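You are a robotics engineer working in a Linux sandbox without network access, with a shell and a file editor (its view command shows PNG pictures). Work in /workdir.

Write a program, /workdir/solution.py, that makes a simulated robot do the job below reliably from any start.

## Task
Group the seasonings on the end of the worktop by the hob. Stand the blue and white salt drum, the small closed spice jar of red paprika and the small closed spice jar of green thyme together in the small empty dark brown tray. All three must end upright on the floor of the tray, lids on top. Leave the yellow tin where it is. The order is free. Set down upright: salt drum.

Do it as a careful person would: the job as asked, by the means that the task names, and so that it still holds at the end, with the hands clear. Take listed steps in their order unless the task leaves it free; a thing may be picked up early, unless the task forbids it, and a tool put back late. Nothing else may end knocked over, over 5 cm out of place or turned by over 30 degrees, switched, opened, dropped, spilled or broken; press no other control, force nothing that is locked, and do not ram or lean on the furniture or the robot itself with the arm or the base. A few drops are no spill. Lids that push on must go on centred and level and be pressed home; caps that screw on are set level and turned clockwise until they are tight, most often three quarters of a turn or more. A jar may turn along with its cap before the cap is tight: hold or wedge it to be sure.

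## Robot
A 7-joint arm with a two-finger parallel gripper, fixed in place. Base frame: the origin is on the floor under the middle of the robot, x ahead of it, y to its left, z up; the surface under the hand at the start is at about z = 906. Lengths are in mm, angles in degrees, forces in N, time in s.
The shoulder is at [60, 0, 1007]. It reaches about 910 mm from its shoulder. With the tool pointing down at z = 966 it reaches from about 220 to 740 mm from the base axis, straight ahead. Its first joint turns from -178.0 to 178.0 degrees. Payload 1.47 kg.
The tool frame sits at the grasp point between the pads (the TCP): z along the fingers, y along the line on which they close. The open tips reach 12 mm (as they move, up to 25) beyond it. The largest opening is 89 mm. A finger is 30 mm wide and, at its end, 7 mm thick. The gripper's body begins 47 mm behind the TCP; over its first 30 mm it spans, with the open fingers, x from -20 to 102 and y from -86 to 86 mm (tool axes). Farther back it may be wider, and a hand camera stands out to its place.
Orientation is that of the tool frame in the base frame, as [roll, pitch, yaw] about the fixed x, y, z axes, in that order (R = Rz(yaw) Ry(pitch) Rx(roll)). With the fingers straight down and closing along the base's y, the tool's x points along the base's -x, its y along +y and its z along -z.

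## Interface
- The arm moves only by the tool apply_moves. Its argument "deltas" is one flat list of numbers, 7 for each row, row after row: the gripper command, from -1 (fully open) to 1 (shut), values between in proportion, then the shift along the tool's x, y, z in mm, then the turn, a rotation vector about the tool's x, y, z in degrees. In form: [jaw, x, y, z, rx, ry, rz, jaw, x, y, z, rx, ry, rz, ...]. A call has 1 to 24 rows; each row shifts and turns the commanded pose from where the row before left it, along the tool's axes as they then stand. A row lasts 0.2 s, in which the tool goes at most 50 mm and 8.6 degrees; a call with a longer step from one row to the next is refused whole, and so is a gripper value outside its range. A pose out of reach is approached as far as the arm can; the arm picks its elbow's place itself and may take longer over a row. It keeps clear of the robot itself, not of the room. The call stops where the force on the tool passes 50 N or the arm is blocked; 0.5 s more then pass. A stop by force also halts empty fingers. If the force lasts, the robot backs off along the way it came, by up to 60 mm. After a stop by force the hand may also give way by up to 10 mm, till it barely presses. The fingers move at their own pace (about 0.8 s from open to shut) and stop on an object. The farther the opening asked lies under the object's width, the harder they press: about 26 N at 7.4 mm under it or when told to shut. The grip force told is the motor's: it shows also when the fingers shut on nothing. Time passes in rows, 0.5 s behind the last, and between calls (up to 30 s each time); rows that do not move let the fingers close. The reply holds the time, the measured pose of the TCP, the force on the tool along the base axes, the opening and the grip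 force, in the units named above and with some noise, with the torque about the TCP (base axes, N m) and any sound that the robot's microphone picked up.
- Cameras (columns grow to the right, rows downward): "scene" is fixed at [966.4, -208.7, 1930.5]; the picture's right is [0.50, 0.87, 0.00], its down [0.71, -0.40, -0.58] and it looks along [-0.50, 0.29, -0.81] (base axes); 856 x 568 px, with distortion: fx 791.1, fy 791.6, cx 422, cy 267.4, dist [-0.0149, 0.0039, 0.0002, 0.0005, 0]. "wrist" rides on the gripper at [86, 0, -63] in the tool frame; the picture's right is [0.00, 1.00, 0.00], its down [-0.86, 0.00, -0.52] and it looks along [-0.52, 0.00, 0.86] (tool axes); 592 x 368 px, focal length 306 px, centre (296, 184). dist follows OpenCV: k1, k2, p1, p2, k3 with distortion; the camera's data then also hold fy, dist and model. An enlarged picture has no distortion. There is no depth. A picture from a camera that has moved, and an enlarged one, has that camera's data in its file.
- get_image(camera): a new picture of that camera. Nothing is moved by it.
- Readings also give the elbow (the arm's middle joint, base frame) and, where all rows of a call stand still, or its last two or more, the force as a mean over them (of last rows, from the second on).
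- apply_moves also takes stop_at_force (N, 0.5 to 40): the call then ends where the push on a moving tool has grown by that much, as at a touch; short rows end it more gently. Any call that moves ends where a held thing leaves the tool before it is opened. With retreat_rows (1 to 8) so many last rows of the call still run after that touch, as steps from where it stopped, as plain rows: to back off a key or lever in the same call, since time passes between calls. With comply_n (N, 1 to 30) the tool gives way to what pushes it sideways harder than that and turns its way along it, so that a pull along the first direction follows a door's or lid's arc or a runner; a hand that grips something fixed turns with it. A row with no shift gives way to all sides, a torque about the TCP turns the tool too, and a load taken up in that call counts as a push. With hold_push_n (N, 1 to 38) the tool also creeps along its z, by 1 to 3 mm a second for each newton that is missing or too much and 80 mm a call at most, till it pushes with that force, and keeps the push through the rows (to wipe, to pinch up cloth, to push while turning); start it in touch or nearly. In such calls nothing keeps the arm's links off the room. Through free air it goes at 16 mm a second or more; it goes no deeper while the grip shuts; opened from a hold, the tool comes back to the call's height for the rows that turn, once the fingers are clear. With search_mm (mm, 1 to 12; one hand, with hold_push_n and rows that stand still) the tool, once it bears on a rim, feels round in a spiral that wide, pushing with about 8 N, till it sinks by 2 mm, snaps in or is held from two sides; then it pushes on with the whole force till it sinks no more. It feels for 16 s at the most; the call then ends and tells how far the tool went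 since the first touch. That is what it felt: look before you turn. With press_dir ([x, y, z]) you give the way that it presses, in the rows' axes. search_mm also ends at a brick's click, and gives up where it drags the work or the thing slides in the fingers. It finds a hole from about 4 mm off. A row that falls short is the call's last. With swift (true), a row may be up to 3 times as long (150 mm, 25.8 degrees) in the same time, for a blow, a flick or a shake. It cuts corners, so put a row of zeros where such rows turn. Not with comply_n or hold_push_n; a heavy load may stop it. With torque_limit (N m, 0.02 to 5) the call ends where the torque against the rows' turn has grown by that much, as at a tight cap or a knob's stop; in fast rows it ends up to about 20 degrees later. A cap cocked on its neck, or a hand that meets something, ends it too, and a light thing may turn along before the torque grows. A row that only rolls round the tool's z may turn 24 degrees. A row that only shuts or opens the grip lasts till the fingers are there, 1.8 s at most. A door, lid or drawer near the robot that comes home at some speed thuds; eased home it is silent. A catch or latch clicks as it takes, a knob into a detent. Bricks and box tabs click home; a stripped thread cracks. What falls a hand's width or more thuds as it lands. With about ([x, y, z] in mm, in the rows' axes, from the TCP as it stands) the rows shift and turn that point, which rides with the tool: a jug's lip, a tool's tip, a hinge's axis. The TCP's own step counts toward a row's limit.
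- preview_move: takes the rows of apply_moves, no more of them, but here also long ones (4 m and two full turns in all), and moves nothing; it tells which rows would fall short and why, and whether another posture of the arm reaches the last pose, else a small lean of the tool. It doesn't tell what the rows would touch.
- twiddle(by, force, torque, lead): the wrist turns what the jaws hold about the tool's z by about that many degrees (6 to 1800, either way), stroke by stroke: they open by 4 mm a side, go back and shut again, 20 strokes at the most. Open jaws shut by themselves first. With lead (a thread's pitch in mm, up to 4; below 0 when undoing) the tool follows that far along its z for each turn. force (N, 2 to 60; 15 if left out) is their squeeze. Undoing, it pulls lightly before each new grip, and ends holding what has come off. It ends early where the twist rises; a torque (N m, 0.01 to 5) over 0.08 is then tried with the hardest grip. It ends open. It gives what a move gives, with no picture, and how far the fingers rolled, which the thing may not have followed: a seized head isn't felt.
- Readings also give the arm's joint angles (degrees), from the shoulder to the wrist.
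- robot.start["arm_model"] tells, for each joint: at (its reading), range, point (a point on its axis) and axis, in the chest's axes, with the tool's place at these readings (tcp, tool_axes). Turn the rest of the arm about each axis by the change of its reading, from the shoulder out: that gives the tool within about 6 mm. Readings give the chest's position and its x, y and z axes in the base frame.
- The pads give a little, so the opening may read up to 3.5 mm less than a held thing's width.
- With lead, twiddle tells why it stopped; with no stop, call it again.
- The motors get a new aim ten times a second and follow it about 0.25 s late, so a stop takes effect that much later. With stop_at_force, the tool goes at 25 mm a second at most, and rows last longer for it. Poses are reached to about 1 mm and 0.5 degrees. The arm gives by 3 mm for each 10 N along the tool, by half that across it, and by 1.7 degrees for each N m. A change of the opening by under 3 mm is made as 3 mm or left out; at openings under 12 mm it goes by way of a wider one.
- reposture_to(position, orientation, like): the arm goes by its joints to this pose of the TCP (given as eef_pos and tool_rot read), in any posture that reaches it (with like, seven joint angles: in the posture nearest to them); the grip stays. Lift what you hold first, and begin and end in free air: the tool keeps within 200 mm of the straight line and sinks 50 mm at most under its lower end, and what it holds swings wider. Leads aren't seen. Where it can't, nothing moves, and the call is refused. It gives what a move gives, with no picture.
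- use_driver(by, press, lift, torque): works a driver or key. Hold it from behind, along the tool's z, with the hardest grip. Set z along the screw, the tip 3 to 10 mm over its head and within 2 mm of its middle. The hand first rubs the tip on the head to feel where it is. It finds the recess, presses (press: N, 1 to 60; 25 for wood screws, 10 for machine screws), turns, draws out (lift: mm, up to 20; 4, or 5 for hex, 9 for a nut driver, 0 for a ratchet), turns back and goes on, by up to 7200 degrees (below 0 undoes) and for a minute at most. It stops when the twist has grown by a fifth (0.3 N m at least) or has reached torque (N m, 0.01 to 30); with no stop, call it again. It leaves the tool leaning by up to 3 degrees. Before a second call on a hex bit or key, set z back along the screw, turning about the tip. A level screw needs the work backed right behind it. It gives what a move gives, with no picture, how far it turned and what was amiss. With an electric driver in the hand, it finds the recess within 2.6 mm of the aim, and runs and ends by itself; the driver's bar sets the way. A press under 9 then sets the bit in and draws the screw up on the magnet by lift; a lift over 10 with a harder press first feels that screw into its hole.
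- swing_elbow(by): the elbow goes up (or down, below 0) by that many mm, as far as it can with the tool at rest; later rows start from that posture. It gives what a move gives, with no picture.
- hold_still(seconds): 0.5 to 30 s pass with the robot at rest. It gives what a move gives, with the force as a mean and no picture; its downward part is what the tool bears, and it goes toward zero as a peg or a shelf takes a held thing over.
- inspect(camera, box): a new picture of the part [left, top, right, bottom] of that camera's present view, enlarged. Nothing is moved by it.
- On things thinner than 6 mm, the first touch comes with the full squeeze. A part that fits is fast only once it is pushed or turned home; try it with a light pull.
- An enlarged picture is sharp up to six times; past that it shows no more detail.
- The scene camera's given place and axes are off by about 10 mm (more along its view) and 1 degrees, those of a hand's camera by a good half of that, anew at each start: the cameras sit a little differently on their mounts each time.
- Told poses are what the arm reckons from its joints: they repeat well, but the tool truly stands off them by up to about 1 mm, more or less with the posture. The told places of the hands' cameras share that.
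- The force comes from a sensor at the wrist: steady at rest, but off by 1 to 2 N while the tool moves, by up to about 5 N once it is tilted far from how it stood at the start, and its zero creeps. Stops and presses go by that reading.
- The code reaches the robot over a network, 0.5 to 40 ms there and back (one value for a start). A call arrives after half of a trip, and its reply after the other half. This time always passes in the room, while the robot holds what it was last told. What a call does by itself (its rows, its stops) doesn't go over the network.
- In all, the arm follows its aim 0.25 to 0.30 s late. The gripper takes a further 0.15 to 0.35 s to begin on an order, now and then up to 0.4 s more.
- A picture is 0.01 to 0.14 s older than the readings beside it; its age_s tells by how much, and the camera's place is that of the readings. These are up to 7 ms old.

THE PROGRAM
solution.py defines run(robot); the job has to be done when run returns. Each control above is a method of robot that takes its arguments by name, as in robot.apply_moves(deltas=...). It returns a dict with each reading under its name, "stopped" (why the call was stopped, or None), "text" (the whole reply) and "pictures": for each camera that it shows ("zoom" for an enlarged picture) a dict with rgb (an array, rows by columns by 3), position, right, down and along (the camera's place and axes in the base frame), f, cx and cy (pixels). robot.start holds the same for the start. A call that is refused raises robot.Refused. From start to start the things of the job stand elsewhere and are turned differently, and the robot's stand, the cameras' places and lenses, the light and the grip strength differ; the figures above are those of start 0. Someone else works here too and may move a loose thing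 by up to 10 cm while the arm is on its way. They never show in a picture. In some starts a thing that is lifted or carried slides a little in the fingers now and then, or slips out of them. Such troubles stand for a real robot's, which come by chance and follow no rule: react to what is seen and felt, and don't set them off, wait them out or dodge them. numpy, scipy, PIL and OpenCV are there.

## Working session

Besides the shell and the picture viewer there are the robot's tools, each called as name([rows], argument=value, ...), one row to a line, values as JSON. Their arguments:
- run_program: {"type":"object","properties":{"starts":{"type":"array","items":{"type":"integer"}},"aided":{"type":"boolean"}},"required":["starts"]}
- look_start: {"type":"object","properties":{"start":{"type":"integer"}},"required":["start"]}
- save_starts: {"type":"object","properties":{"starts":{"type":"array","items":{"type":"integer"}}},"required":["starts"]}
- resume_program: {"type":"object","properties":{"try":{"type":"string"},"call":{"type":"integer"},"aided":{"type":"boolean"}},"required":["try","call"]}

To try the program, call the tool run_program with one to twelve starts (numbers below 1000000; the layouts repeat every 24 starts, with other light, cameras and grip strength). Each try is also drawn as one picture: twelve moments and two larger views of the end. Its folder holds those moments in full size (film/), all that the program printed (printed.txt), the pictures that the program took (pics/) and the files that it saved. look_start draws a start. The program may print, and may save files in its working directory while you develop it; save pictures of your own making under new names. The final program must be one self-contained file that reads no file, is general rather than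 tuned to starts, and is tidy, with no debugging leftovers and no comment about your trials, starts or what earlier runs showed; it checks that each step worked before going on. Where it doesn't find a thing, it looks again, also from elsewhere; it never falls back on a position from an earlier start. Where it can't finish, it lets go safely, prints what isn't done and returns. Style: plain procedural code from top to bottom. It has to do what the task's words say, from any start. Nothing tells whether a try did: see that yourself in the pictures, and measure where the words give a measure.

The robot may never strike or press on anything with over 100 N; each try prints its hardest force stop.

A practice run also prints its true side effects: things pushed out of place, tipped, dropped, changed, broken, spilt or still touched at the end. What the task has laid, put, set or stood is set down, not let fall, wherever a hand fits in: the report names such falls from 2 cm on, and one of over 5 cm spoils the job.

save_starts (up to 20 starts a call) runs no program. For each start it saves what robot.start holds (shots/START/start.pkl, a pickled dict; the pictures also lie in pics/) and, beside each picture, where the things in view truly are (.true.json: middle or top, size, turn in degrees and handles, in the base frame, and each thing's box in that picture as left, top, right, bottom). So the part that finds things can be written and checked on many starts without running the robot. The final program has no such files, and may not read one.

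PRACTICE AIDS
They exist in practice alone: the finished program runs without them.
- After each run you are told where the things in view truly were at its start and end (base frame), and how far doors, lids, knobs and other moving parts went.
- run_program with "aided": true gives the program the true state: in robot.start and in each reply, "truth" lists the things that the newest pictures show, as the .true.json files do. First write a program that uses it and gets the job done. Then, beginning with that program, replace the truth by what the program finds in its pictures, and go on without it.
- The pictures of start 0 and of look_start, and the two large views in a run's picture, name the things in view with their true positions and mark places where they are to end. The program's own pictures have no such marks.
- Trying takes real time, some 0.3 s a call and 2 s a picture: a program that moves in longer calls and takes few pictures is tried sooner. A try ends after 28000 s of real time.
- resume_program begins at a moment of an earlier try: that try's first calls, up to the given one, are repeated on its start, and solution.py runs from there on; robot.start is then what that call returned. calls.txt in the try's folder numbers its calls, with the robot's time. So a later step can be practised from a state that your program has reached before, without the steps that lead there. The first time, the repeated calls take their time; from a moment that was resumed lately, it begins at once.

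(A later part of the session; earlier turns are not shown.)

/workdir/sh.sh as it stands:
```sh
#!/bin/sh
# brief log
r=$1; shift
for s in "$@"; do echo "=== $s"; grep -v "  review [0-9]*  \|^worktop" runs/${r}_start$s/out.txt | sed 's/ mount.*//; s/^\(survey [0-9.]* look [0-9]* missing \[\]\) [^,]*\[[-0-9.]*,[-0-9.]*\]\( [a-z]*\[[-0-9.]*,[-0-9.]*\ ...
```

run_program(starts=[120,121,122,123,124,125,126,127,128,129,134,136], aided=true)

```text
start 120: the program ran to its end; ended at 180 s after 113 calls; force stops 0; side effects: none; picture: runs/011_start120/film.png
truly, at the start (base frame, mm): blue salt drum middle [612.0, 47.0, 962.0], turned 165.0 degrees; condiment tray top [476.0, 141.0, 904.0], turned -154.0 degrees; paprika spice jar middle [544.0, -37.0, 947.0], turned -45.0 degrees; thyme spice jar middle [631.0, 203.0, 947.0], turned -50.0 degrees; condiment tray middle [476.0, 141.0, 912.0], turned -154.0 degrees
truly, at the end (base frame, mm): blue salt drum middle [485.0, 118.0, 966.0], turned 165.0 degrees; paprika spice jar middle [436.0, 170.0, 951.0], turned -45.0 degrees; thyme spice jar middle [479.0, 188.0, 951.0], turned -51.0 degrees; yellow chicory tin middle [766.0, 139.0, 975.0], turned -95.0 degrees; condiment tray middle [476.0, 141.0, 912.0], turned -154.0 degrees; front right ring knob middle [346.0, 226.0, 922.0], turned to 0.0 degrees (shut 0.0, open 160.0); front left ring knob middle [403.0, 283.0, 922.0], turned to 0.0 degrees (shut 0.0, open 160.0); back right ring knob middle [460.0, 340.0, 922.0], turned to 0.0 degrees (shut 0.0, open 160.0); moka pot lid middle [279.0, 364.0, 1122.0], turned to -0.0 degrees (shut 0.0, open 100.0)
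truly, parts that move: front right ring knob turns from 0 (shut) to 160 (open) degrees: 0 at the start, 0 to 0 on the way, 0 at the end; moka pot lid turns from 0 (shut) to 100 (open) degrees: -0 at the start, -0 to -0 on the way, -0 at the end; front left ring knob turns from 0 (shut) to 160 (open) degrees: 0 at the start, 0 to 0 on the way, 0 at the end; back right ring knob turns from 0 (shut) to 160 (open) degrees: 0 at the start, 0 to 0 on the way, 0 at the end; back left ring knob turns from 0 (shut) to 160 (open) degrees: 0 at the start, 0 to 0 on the way, 0 at the end; hob spark button slides from 0 (shut) to 2 (open) mm: -0 at the start, -0 to -0 on the way, -0 at the end; candle drawer slides from 0 (shut) to 384 (open) mm: 0 at the start, 0 to 0 on the way, 0 at the end

start 121: the program ran to its end; ended at 191 s after 114 calls; force stops 0; side effects: none; picture: runs/011_start121/film.png
truly, at the start (base frame, mm): blue salt drum middle [327.0, 426.0, 962.0], turned -40.0 degrees; condiment tray top [126.0, 391.0, 904.0], turned 131.0 degrees; paprika spice jar middle [261.0, 309.0, 947.0], turned 90.0 degrees; thyme spice jar middle [207.0, 602.0, 947.0], turned -179.0 degrees; condiment tray middle [126.0, 391.0, 912.0], turned 131.0 degrees; yellow chicory tin middle [330.0, 590.0, 975.0], turned -50.0 degrees; front left ring knob middle [-15.0, 435.0, 922.0], turned to 0.0 degrees (shut 0.0, open 160.0); back right ring knob middle [-15.0, 515.0, 922.0], turned to 0.0 degrees (shut 0.0, open 160.0); back left ring knob middle [-15.0, 595.0, 922.0], turned to 0.0 degrees (shut 0.0, open 160.0); moka pot top middle [-137.0, 405.0, 1068.0], turned 0.0 degrees; moka pot lid middle [-160.0, 405.0, 1122.0], turned to -0.0 degrees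 (shut 0.0, open 100.0)
truly, at the end (base frame, mm): blue salt drum middle [148.0, 403.0, 966.0], turned -40.0 degrees; paprika spice jar middle [107.0, 345.0, 951.0], turned 90.0 degrees; thyme spice jar middle [83.0, 387.0, 951.0], turned -104.0 degrees; yellow chicory tin middle [330.0, 590.0, 975.0], turned -50.0 degrees; condiment tray middle [126.0, 391.0, 912.0], turned 131.0 degrees
truly, parts that move: front left ring knob turns from 0 (shut) to 160 (open) degrees: 0 at the start, 0 to 0 on the way, 0 at the end; back right ring knob turns from 0 (shut) to 160 (open) degrees: 0 at the start, 0 to 0 on the way, 0 at the end; back left ring knob turns from 0 (shut) to 160 (open) degrees: 0 at the start, 0 to 0 on the way, 0 at the end; moka pot lid turns from 0 (shut) to 100 (open) degrees: -0 at the start, -0 to -0 on the way, -0 at the end; front right ring knob turns from 0 (shut) to 160 (open) degrees: 0 at the start, 0 to 0 on the way, 0 at the end; hob spark button slides from 0 (shut) to 2 (open) mm: -0 at the start, -0 to -0 on the way, -0 at the end; candle drawer slides from 0 (shut) to 384 (open) mm: 0 at the start, 0 to 0 on the way, 0 at the end

start 122: the program ran to its end; ended at 199 s after 115 calls; force stops 0; side effects: none; picture: runs/011_start122/film.png
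truly, at the start (base frame, mm): blue salt drum middle [699.0, 262.0, 962.0], turned 53.0 degrees; condiment tray top [515.0, 36.0, 904.0], turned -174.0 degrees; paprika spice jar middle [681.0, 76.0, 947.0], turned -45.0 degrees; thyme spice jar middle [436.0, 189.0, 947.0], turned -46.0 degrees; moka pot lid middle [279.0, 364.0, 1122.0], turned to -0.0 degrees (shut 0.0, open 100.0); moka pot top middle [295.0, 348.0, 1068.0], turned -45.0 degrees; moka pot boiler middle [279.0, 364.0, 980.0], turned -45.0 degrees; front right ring knob middle [346.0, 226.0, 922.0], turned to 0.0 degrees (shut 0.0, open 160.0); front left ring knob middle [403.0, 283.0, 922.0], turned to 0.0 degrees (shut 0.0, open 160.0); back right ring knob middle [460.0, 339.0, 922.0], turned to 0.0 degrees (shut 0.0, open 160.0); back left ring knob middle [516.0, 396.0, 922.0], turned to 0.0 degrees (shut 0.0, open 160.0)
truly, at the end (base frame, mm): blue salt drum middle [509.0, 58.0, 966.0], turned -12.0 degrees; paprika spice jar middle [543.0, -3.0, 951.0], turned -49.0 degrees; thyme spice jar middle [497.0, -10.0, 951.0], turned -45.0 degrees; condiment tray middle [516.0, 36.0, 912.0], turned -174.0 degrees; yellow chicory tin middle [758.0, 147.0, 975.0], turned -95.0 degrees; front right ring knob middle [346.0, 226.0, 922.0], turned to 0.0 degrees (shut 0.0, open 160.0); front left ring knob middle [403.0, 283.0, 922.0], turned to 0.0 degrees (shut 0.0, open 160.0); back right ring knob middle [460.0, 339.0, 922.0], turned to 0.0 degrees (shut 0.0, open 160.0); moka pot lid middle [279.0, 364.0, 1122.0], turned to -0.0 degrees (shut 0.0, open 100.0)
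truly, parts that move: moka pot lid turns from 0 (shut) to 100 (open) degrees: -0 at the start, -0 to -0 on the way, -0 at the end; front right ring knob turns from 0 (shut) to 160 (open) degrees: 0 at the start, 0 to 0 on the way, 0 at the end; front left ring knob turns from 0 (shut) to 160 (open) degrees: 0 at the start, 0 to 0 on the way, 0 at the end; back right ring knob turns from 0 (shut) to 160 (open) degrees: 0 at the start, 0 to 0 on the way, 0 at the end; back left ring knob turns from 0 (shut) to 160 (open) degrees: 0 at the start, 0 to 0 on the way, 0 at the end; hob spark button slides from 0 (shut) to 2 (open) mm: -0 at the start, -0 to -0 on the way, -0 at the end; candle drawer slides from 0 (shut) to 384 (open) mm: 0 at the start, 0 to 0 on the way, 0 at the end

start 123: the program ran to its end; ended at 237 s after 134 calls; force stops 0; side effects: none; picture: runs/011_start123/film.png
truly, at the start (base frame, mm): blue salt drum middle [747.0, 140.0, 962.0], turned -52.0 degrees; condiment tray top [559.0, 245.0, 904.0], turned 100.0 degrees; paprika spice jar middle [509.0, 71.0, 947.0], turned 48.0 degrees; thyme spice jar middle [639.0, 385.0, 947.0], turned -135.0 degrees; front right ring knob middle [346.0, 226.0, 922.0], turned to 0.0 degrees (shut 0.0, open 160.0); moka pot lid middle [279.0, 364.0, 1122.0], turned to -0.0 degrees (shut 0.0, open 100.0); moka pot top middle [295.0, 348.0, 1068.0], turned -45.0 degrees; front left ring knob middle [403.0, 283.0, 922.0], turned to 0.0 degrees (shut 0.0, open 160.0); condiment tray middle [559.0, 245.0, 912.0], turned 100.0 degrees
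truly, at the end (base frame, mm): blue salt drum middle [592.0, 253.0, 966.0], turned -48.0 degrees; condiment tray top [559.0, 245.0, 904.0], turned 100.0 degrees; paprika spice jar middle [520.0, 214.0, 951.0], turned 47.0 degrees; thyme spice jar middle [511.0, 260.0, 951.0], turned -135.0 degrees; condiment tray middle [559.0, 245.0, 912.0], turned 100.0 degrees; front right ring knob middle [346.0, 226.0, 922.0], turned to 0.0 degrees (shut 0.0, open 160.0); front left ring knob middle [403.0, 283.0, 922.0], turned to 0.0 degrees (shut 0.0, open 160.0); yellow chicory tin middle [816.0, 279.0, 975.0], turned -95.0 degrees; back right ring knob middle [460.0, 340.0, 922.0], turned to 0.0 degrees (shut 0.0, open 160.0); moka pot lid middle [279.0, 364.0, 1122.0], turned to -0.0 degrees (shut 0.0, open 100.0)
truly, parts that move: front right ring knob turns from 0 (shut) to 160 (open) degrees: 0 at the start, 0 to 0 on the way, 0 at the end; moka pot lid turns from 0 (shut) to 100 (open) degrees: -0 at the start, -0 to -0 on the way, -0 at the end; front left ring knob turns from 0 (shut) to 160 (open) degrees: 0 at the start, 0 to 0 on the way, 0 at the end; back right ring knob turns from 0 (shut) to 160 (open) degrees: 0 at the start, 0 to 0 on the way, 0 at the end; back left ring knob turns from 0 (shut) to 160 (open) degrees: 0 at the start, 0 to 0 on the way, 0 at the end; hob spark button slides from 0 (shut) to 2 (open) mm: -0 at the start, -0 to -0 on the way, -0 at the end; candle drawer slides from 0 (shut) to 384 (open) mm: 0 at the start, 0 to 0 on the way, 0 at the end

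start 124: the program ran to its end; ended at 261 s after 150 calls; force stops 0; side effects: none; picture: runs/011_start124/film.png
truly, at the start (base frame, mm): blue salt drum middle [543.0, -271.0, 962.0], turned 82.0 degrees; condiment tray top [426.0, -147.0, 904.0], turned -93.0 degrees; paprika spice jar middle [590.0, -367.0, 947.0], turned -111.0 degrees; thyme spice jar middle [638.0, -80.0, 947.0], turned 180.0 degrees; condiment tray middle [426.0, -147.0, 912.0], turned -93.0 degrees
truly, at the end (base frame, mm): blue salt drum middle [455.0, -158.0, 966.0], turned 25.0 degrees; condiment tray top [426.0, -147.0, 904.0], turned -93.0 degrees; paprika spice jar middle [380.0, -168.0, 951.0], turned -105.0 degrees; thyme spice jar middle [397.0, -123.0, 951.0], turned -169.0 degrees; moka pot lid middle [405.0, 160.0, 1122.0], turned to -0.0 degrees (shut 0.0, open 100.0); moka pot top middle [405.0, 137.0, 1068.0], turned -90.0 degrees; front right ring knob middle [355.0, 15.0, 922.0], turned to -0.0 degrees (shut 0.0, open 160.0); condiment tray middle [426.0, -147.0, 912.0], turned -93.0 degrees; front left ring knob middle [435.0, 15.0, 922.0], turned to 0.0 degrees (shut 0.0, open 160.0); back right ring knob middle [515.0, 15.0, 922.0], turned to 0.0 degrees (shut 0.0, open 160.0); moka pot boiler middle [405.0, 160.0, 980.0], turned -90.0 degrees; back left ring knob middle [595.0, 15.0, 922.0], turned to 0.0 degrees (shut 0.0, open 160.0)
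truly, parts that move: front right ring knob turns from 0 (shut) to 160 (open) degrees: -0 at the start, -0 to -0 on the way, -0 at the end; moka pot lid turns from 0 (shut) to 100 (open) degrees: -0 at the start, -0 to -0 on the way, -0 at the end; front left ring knob turns from 0 (shut) to 160 (open) degrees: 0 at the start, 0 to 0 on the way, 0 at the end; back right ring knob turns from 0 (shut) to 160 (open) degrees: 0 at the start, 0 to 0 on the way, 0 at the end; back left ring knob turns from 0 (shut) to 160 (open) degrees: 0 at the start, 0 to 0 on the way, 0 at the end; hob spark button slides from 0 (shut) to 2 (open) mm: -0 at the start, -0 to -0 on the way, -0 at the end

start 125: the program ran to its end; ended at 187 s after 116 calls; force stops 0; side effects: none; picture: runs/011_start125/film.png
truly, at the start (base frame, mm): blue salt drum middle [581.0, 157.0, 962.0], turned -155.0 degrees; condiment tray top [455.0, 93.0, 904.0], turned 48.0 degrees; paprika spice jar middle [544.0, -7.0, 947.0], turned -135.0 degrees; thyme spice jar middle [603.0, 451.0, 947.0], turned 45.0 degrees; condiment tray middle [455.0, 93.0, 912.0], turned 48.0 degrees; front right ring knob middle [311.0, 262.0, 922.0], turned to 0.0 degrees (shut 0.0, open 160.0)
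truly, at the end (base frame, mm): blue salt drum middle [471.0, 75.0, 966.0], turned -155.0 degrees; paprika spice jar middle [407.0, 105.0, 951.0], turned -134.0 degrees; thyme spice jar middle [441.0, 139.0, 951.0], turned 51.0 degrees; yellow chicory tin middle [728.0, 177.0, 975.0], turned -95.0 degrees; condiment tray middle [455.0, 93.0, 912.0], turned 48.0 degrees; knotted bread bag middle [951.0, 152.0, 900.0], turned -45.0 degrees
truly, parts that move: front right ring knob turns from 0 (shut) to 160 (open) degrees: 0 at the start, 0 to 0 on the way, 0 at the end; moka pot lid turns from 0 (shut) to 100 (open) degrees: -0 at the start, -0 to -0 on the way, -0 at the end; front left ring knob turns from 0 (shut) to 160 (open) degrees: 0 at the start, 0 to 0 on the way, 0 at the end; back right ring knob turns from 0 (shut) to 160 (open) degrees: 0 at the start, 0 to 0 on the way, 0 at the end; back left ring knob turns from 0 (shut) to 160 (open) degrees: 0 at the start, 0 to 0 on the way, 0 at the end; hob spark button slides from 0 (shut) to 2 (open) mm: -0 at the start, -0 to -0 on the way, -0 at the end; candle drawer slides from 0 (shut) to 384 (open) mm: 0 at the start, 0 to 0 on the way, 0 at the end

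start 126: the program ran to its end; ended at 321 s after 166 calls; force stops 0; side effects: none; picture: runs/011_start126/film.png
truly, at the start (base frame, mm): blue salt drum middle [330.0, -738.0, 962.0], turned 174.0 degrees; condiment tray top [445.0, -357.0, 904.0], turned -168.0 degrees; paprika spice jar middle [466.0, -230.0, 947.0], turned 27.0 degrees; thyme spice jar middle [501.0, -528.0, 947.0], turned 96.0 degrees; front right ring knob middle [615.0, -255.0, 922.0], turned to 0.0 degrees (shut 0.0, open 160.0); condiment tray middle [445.0, -357.0, 912.0], turned -168.0 degrees
truly, at the end (base frame, mm): blue salt drum middle [454.0, -380.0, 966.0], turned 144.0 degrees; condiment tray top [445.0, -357.0, 904.0], turned -168.0 degrees; paprika spice jar middle [460.0, -311.0, 951.0], turned 28.0 degrees; thyme spice jar middle [413.0, -323.0, 951.0], turned 100.0 degrees; condiment tray middle [445.0, -357.0, 912.0], turned -168.0 degrees
truly, parts that move: front right ring knob turns from 0 (shut) to 160 (open) degrees: 0 at the start, 0 to 0 on the way, 0 at the end; moka pot lid turns from 0 (shut) to 100 (open) degrees: -0 at the start, -0 to -0 on the way, -0 at the end; front left ring knob turns from 0 (shut) to 160 (open) degrees: 0 at the start, 0 to 0 on the way, 0 at the end; back right ring knob turns from 0 (shut) to 160 (open) degrees: 0 at the start, 0 to 0 on the way, 0 at the end; back left ring knob turns from 0 (shut) to 160 (open) degrees: 0 at the start, 0 to 0 on the way, 0 at the end; hob spark button slides from 0 (shut) to 2 (open) mm: -0 at the start, -0 to -0 on the way, -0 at the end; candle drawer slides from 0 (shut) to 384 (open) mm: 0 at the start, 0 to 0 on the way, 0 at the end

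start 127: the program ran to its end; ended at 230 s after 125 calls; force stops 0; side effects: none; picture: runs/011_start127/film.png
truly, at the start (base frame, mm): blue salt drum middle [317.0, 600.0, 962.0], turned 75.0 degrees; condiment tray top [153.0, 440.0, 904.0], turned -125.0 degrees; paprika spice jar middle [301.0, 516.0, 947.0], turned 91.0 degrees; thyme spice jar middle [80.0, 676.0, 947.0], turned -90.0 degrees; condiment tray middle [153.0, 440.0, 912.0], turned -125.0 degrees; table fork middle [600.0, 385.0, 826.0], turned 0.0 degrees
truly, at the end (base frame, mm): blue salt drum middle [172.0, 420.0, 966.0], turned 140.0 degrees; paprika spice jar middle [105.0, 446.0, 951.0], turned 90.0 degrees; thyme spice jar middle [141.0, 479.0, 951.0], turned -110.0 degrees; condiment tray middle [153.0, 440.0, 912.0], turned -125.0 degrees; yellow chicory tin middle [280.0, 726.0, 975.0], turned -50.0 degrees
truly, parts that move: moka pot lid turns from 0 (shut) to 100 (open) degrees: -0 at the start, -0 to -0 on the way, -0 at the end; back right ring knob turns from 0 (shut) to 160 (open) degrees: 0 at the start, 0 to 0 on the way, 0 at the end; front left ring knob turns from 0 (shut) to 160 (open) degrees: 0 at the start, 0 to 0 on the way, 0 at the end; back left ring knob turns from 0 (shut) to 160 (open) degrees: 0 at the start, 0 to 0 on the way, 0 at the end; front right ring knob turns from 0 (shut) to 160 (open) degrees: 0 at the start, 0 to 0 on the way, 0 at the end; hob spark button slides from 0 (shut) to 2 (open) mm: -0 at the start, -0 to -0 on the way, -0 at the end

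start 128: the program ran to its end; ended at 263 s after 151 calls; force stops 0; side effects: none; picture: runs/011_start128/film.png
truly, at the start (base frame, mm): blue salt drum middle [645.0, 120.0, 962.0], turned 63.0 degrees; condiment tray top [423.0, 183.0, 904.0], turned -45.0 degrees; paprika spice jar middle [474.0, 86.0, 947.0], turned 135.0 degrees; thyme spice jar middle [522.0, 338.0, 947.0], turned -135.0 degrees; moka pot lid middle [279.0, 435.0, 1122.0], turned to -0.0 degrees (shut 0.0, open 100.0); moka pot top middle [295.0, 419.0, 1068.0], turned -45.0 degrees; moka pot boiler middle [279.0, 435.0, 980.0], turned -45.0 degrees; front right ring knob middle [346.0, 297.0, 922.0], turned to 0.0 degrees (shut 0.0, open 160.0); front left ring knob middle [403.0, 354.0, 922.0], turned to 0.0 degrees (shut 0.0, open 160.0); back right ring knob middle [460.0, 410.0, 922.0], turned to 0.0 degrees (shut 0.0, open 160.0); condiment tray middle [423.0, 183.0, 912.0], turned -45.0 degrees; back left ring knob middle [516.0, 467.0, 922.0], turned to 0.0 degrees (shut 0.0, open 160.0); hob spark button middle [571.0, 521.0, 907.0], slid to -0.0 (shut 0.0, open 2.0); yellow chicory tin middle [699.0, 232.0, 975.0], turned -95.0 degrees
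truly, at the end (base frame, mm): blue salt drum middle [447.0, 196.0, 966.0], turned 77.0 degrees; condiment tray top [423.0, 183.0, 904.0], turned -45.0 degrees; paprika spice jar middle [409.0, 135.0, 951.0], turned 135.0 degrees; thyme spice jar middle [383.0, 176.0, 951.0], turned -145.0 degrees; moka pot lid middle [279.0, 435.0, 1122.0], turned to -0.0 degrees (shut 0.0, open 100.0); moka pot top middle [295.0, 419.0, 1068.0], turned -45.0 degrees; condiment tray middle [423.0, 183.0, 912.0], turned -45.0 degrees; front right ring knob middle [346.0, 297.0, 922.0], turned to 0.0 degrees (shut 0.0, open 160.0); front left ring knob middle [403.0, 354.0, 922.0], turned to 0.0 degrees (shut 0.0, open 160.0); yellow chicory tin middle [699.0, 232.0, 975.0], turned -95.0 degrees; back right ring knob middle [460.0, 410.0, 922.0], turned to 0.0 degrees (shut 0.0, open 160.0); moka pot boiler middle [279.0, 435.0, 980.0], turned -45.0 degrees; back left ring knob middle [516.0, 467.0, 922.0], turned to 0.0 degrees (shut 0.0, open 160.0)
truly, parts that move: moka pot lid turns from 0 (shut) to 100 (open) degrees: -0 at the start, -0 to -0 on the way, -0 at the end; front right ring knob turns from 0 (shut) to 160 (open) degrees: 0 at the start, 0 to 0 on the way, 0 at the end; front left ring knob turns from 0 (shut) to 160 (open) degrees: 0 at the start, 0 to 0 on the way, 0 at the end; back right ring knob turns from 0 (shut) to 160 (open) degrees: 0 at the start, 0 to 0 on the way, 0 at the end; back left ring knob turns from 0 (shut) to 160 (open) degrees: 0 at the start, 0 to 0 on the way, 0 at the end; hob spark button slides from 0 (shut) to 2 (open) mm: -0 at the start, -0 to -0 on the way, -0 at the end; candle drawer slides from 0 (shut) to 384 (open) mm: 0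 at the start, 0 to 0 on the way, 0 at the end

start 129: the program ran to its end; ended at 193 s after 126 calls; force stops 0; side effects: none; picture: runs/011_start129/film.png
truly, at the start (base frame, mm): blue salt drum middle [672.0, 171.0, 962.0], turned -85.0 degrees; condiment tray top [408.0, 111.0, 904.0], turned -47.0 degrees; paprika spice jar middle [565.0, 64.0, 947.0], turned -137.0 degrees; thyme spice jar middle [554.0, 441.0, 947.0], turned -135.0 degrees; moka pot lid middle [209.0, 435.0, 1122.0], turned to -0.0 degrees (shut 0.0, open 100.0); moka pot top middle [224.0, 419.0, 1068.0], turned -45.0 degrees; back right ring knob middle [389.0, 410.0, 922.0], turned to 0.0 degrees (shut 0.0, open 160.0); front left ring knob middle [332.0, 354.0, 922.0], turned to 0.0 degrees (shut 0.0, open 160.0); moka pot boiler middle [209.0, 435.0, 980.0], turned -45.0 degrees; back left ring knob middle [445.0, 467.0, 922.0], turned to 0.0 degrees (shut 0.0, open 160.0); front right ring knob middle [276.0, 297.0, 922.0], turned to 0.0 degrees (shut 0.0, open 160.0); hob spark button middle [500.0, 521.0, 907.0], slid to -0.0 (shut 0.0, open 2.0); condiment tray middle [408.0, 111.0, 912.0], turned -47.0 degrees; white coarse salt tub middle [640.0, 534.0, 931.0], turned 55.0 degrees; yellow chicory tin middle [731.0, 335.0, 975.0], turned -95.0 degrees; candle drawer middle [503.0, 213.0, 779.0], slid to 0.0 (shut 0.0, open 384.0)
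truly, at the end (base frame, mm): blue salt drum middle [431.0, 132.0, 966.0], turned -90.0 degrees; condiment tray top [408.0, 111.0, 904.0], turned -47.0 degrees; paprika spice jar middle [393.0, 64.0, 951.0], turned -136.0 degrees; thyme spice jar middle [359.0, 100.0, 951.0], turned -159.0 degrees; condiment tray middle [408.0, 111.0, 912.0], turned -47.0 degrees; front right ring knob middle [276.0, 297.0, 922.0], turned to 0.0 degrees (shut 0.0, open 160.0); yellow chicory tin middle [731.0, 335.0, 975.0], turned -95.0 degrees; front left ring knob middle [332.0, 354.0, 922.0], turned to 0.0 degrees (shut 0.0, open 160.0); back right ring knob middle [389.0, 410.0, 922.0], turned to 0.0 degrees (shut 0.0, open 160.0); moka pot lid middle [209.0, 435.0, 1122.0], turned to -0.0 degrees (shut 0.0, open 100.0)
truly, parts that move: moka pot lid turns from 0 (shut) to 100 (open) degrees: -0 at the start, -0 to -0 on the way, -0 at the end; back right ring knob turns from 0 (shut) to 160 (open) degrees: 0 at the start, 0 to 0 on the way, 0 at the end; front left ring knob turns from 0 (shut) to 160 (open) degrees: 0 at the start, 0 to 0 on the way, 0 at the end; back left ring knob turns from 0 (shut) to 160 (open) degrees: 0 at the start, 0 to 0 on the way, 0 at the end; front right ring knob turns from 0 (shut) to 160 (open) degrees: 0 at the start, 0 to 0 on the way, 0 at the end; hob spark button slides from 0 (shut) to 2 (open) mm: -0 at the start, -0 to -0 on the way, -0 at the end; candle drawer slides from 0 (shut) to 384 (open) mm: 0 at the start, 0 to 0 on the way, 0 at the end

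start 134: the program ran to its end; ended at 201 s after 119 calls; force stops 0; side effects: none; picture: runs/011_start134/film.png
truly, at the start (base frame, mm): blue salt drum middle [771.0, 152.0, 962.0], turned 80.0 degrees; condiment tray top [556.0, 197.0, 904.0], turned 63.0 degrees; paprika spice jar middle [651.0, 114.0, 947.0], turned -135.0 degrees; thyme spice jar middle [658.0, 404.0, 947.0], turned -135.0 degrees; front right ring knob middle [382.0, 262.0, 922.0], turned to 0.0 degrees (shut 0.0, open 160.0); moka pot lid middle [315.0, 400.0, 1122.0], turned to -0.0 degrees (shut 0.0, open 100.0); moka pot top middle [330.0, 384.0, 1068.0], turned -45.0 degrees; front left ring knob middle [438.0, 318.0, 922.0], turned to 0.0 degrees (shut 0.0, open 160.0); moka pot boiler middle [315.0, 400.0, 980.0], turned -45.0 degrees; condiment tray middle [556.0, 197.0, 912.0], turned 63.0 degrees; back right ring knob middle [495.0, 375.0, 922.0], turned to 0.0 degrees (shut 0.0, open 160.0); back left ring knob middle [551.0, 431.0, 922.0], turned to 0.0 degrees (shut 0.0, open 160.0); candle drawer middle [609.0, 178.0, 779.0], slid to 0.0 (shut 0.0, open 384.0)
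truly, at the end (base frame, mm): blue salt drum middle [577.0, 190.0, 966.0], turned 80.0 degrees; condiment tray top [556.0, 197.0, 904.0], turned 63.0 degrees; paprika spice jar middle [507.0, 197.0, 951.0], turned -135.0 degrees; thyme spice jar middle [528.0, 239.0, 951.0], turned -136.0 degrees; moka pot lid middle [315.0, 400.0, 1122.0], turned to -0.0 degrees (shut 0.0, open 100.0); moka pot top middle [330.0, 384.0, 1068.0], turned -45.0 degrees; condiment tray middle [556.0, 197.0, 912.0], turned 63.0 degrees; front right ring knob middle [382.0, 262.0, 922.0], turned to 0.0 degrees (shut 0.0, open 160.0); front left ring knob middle [438.0, 318.0, 922.0], turned to 0.0 degrees (shut 0.0, open 160.0); back right ring knob middle [495.0, 375.0, 922.0], turned to 0.0 degrees (shut 0.0, open 160.0); moka pot boiler middle [315.0, 400.0, 980.0], turned -45.0 degrees; back left ring knob middle [551.0, 431.0, 922.0], turned to 0.0 degrees (shut 0.0, open 160.0); yellow chicory tin middle [835.0, 298.0, 975.0], turned -95.0 degrees
truly, parts that move: front right ring knob turns from 0 (shut) to 160 (open) degrees: 0 at the start, 0 to 0 on the way, 0 at the end; moka pot lid turns from 0 (shut) to 100 (open) degrees: -0 at the start, -0 to -0 on the way, -0 at the end; front left ring knob turns from 0 (shut) to 160 (open) degrees: 0 at the start, 0 to 0 on the way, 0 at the end; back right ring knob turns from 0 (shut) to 160 (open) degrees: 0 at the start, 0 to 0 on the way, 0 at the end; back left ring knob turns from 0 (shut) to 160 (open) degrees: 0 at the start, 0 to 0 on the way, 0 at the end; candle drawer slides from 0 (shut) to 384 (open) mm: 0 at the start, 0 to 0 on the way, 0 at the end; hob spark button slides from 0 (shut) to 2 (open) mm: -0 at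 the start, -0 to -0 on the way, -0 at the end

start 136: the program ran to its end; ended at 266 s after 159 calls; force stops 0; side effects: none; picture: runs/011_start136/film.png
truly, at the start (base frame, mm): blue salt drum middle [589.0, 309.0, 962.0], turned -92.0 degrees; condiment tray top [421.0, 190.0, 904.0], turned -84.0 degrees; paprika spice jar middle [607.0, 141.0, 947.0], turned -135.0 degrees; thyme spice jar middle [614.0, 431.0, 947.0], turned -135.0 degrees; condiment tray middle [421.0, 190.0, 912.0], turned -84.0 degrees
truly, at the end (base frame, mm): blue salt drum middle [443.0, 190.0, 966.0], turned -92.0 degrees; paprika spice jar middle [379.0, 162.0, 951.0], turned -135.0 degrees; thyme spice jar middle [375.0, 208.0, 951.0], turned -123.0 degrees; yellow chicory tin middle [791.0, 325.0, 975.0], turned -95.0 degrees; condiment tray middle [421.0, 190.0, 912.0], turned -84.0 degrees; knotted bread bag middle [951.0, 152.0, 900.0], turned -45.0 degrees; lid middle [1082.0, 64.0, 1059.0], turned -45.0 degrees
truly, parts that move: front right ring knob turns from 0 (shut) to 160 (open) degrees: 0 at the start, 0 to 0 on the way, 0 at the end; moka pot lid turns from 0 (shut) to 100 (open) degrees: -0 at the start, -0 to -0 on the way, -0 at the end; back right ring knob turns from 0 (shut) to 160 (open) degrees: 0 at the start, 0 to 0 on the way, 0 at the end; front left ring knob turns from 0 (shut) to 160 (open) degrees: 0 at the start, 0 to 0 on the way, 0 at the end; back left ring knob turns from 0 (shut) to 160 (open) degrees: 0 at the start, 0 to 0 on the way, 0 at the end; hob spark button slides from 0 (shut) to 2 (open) mm: -0 at the start, -0 to -0 on the way, -0 at the end; candle drawer slides from 0 (shut) to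 384 (open) mm: 0 at the start, 0 to 0 on the way, 0 at the end
```

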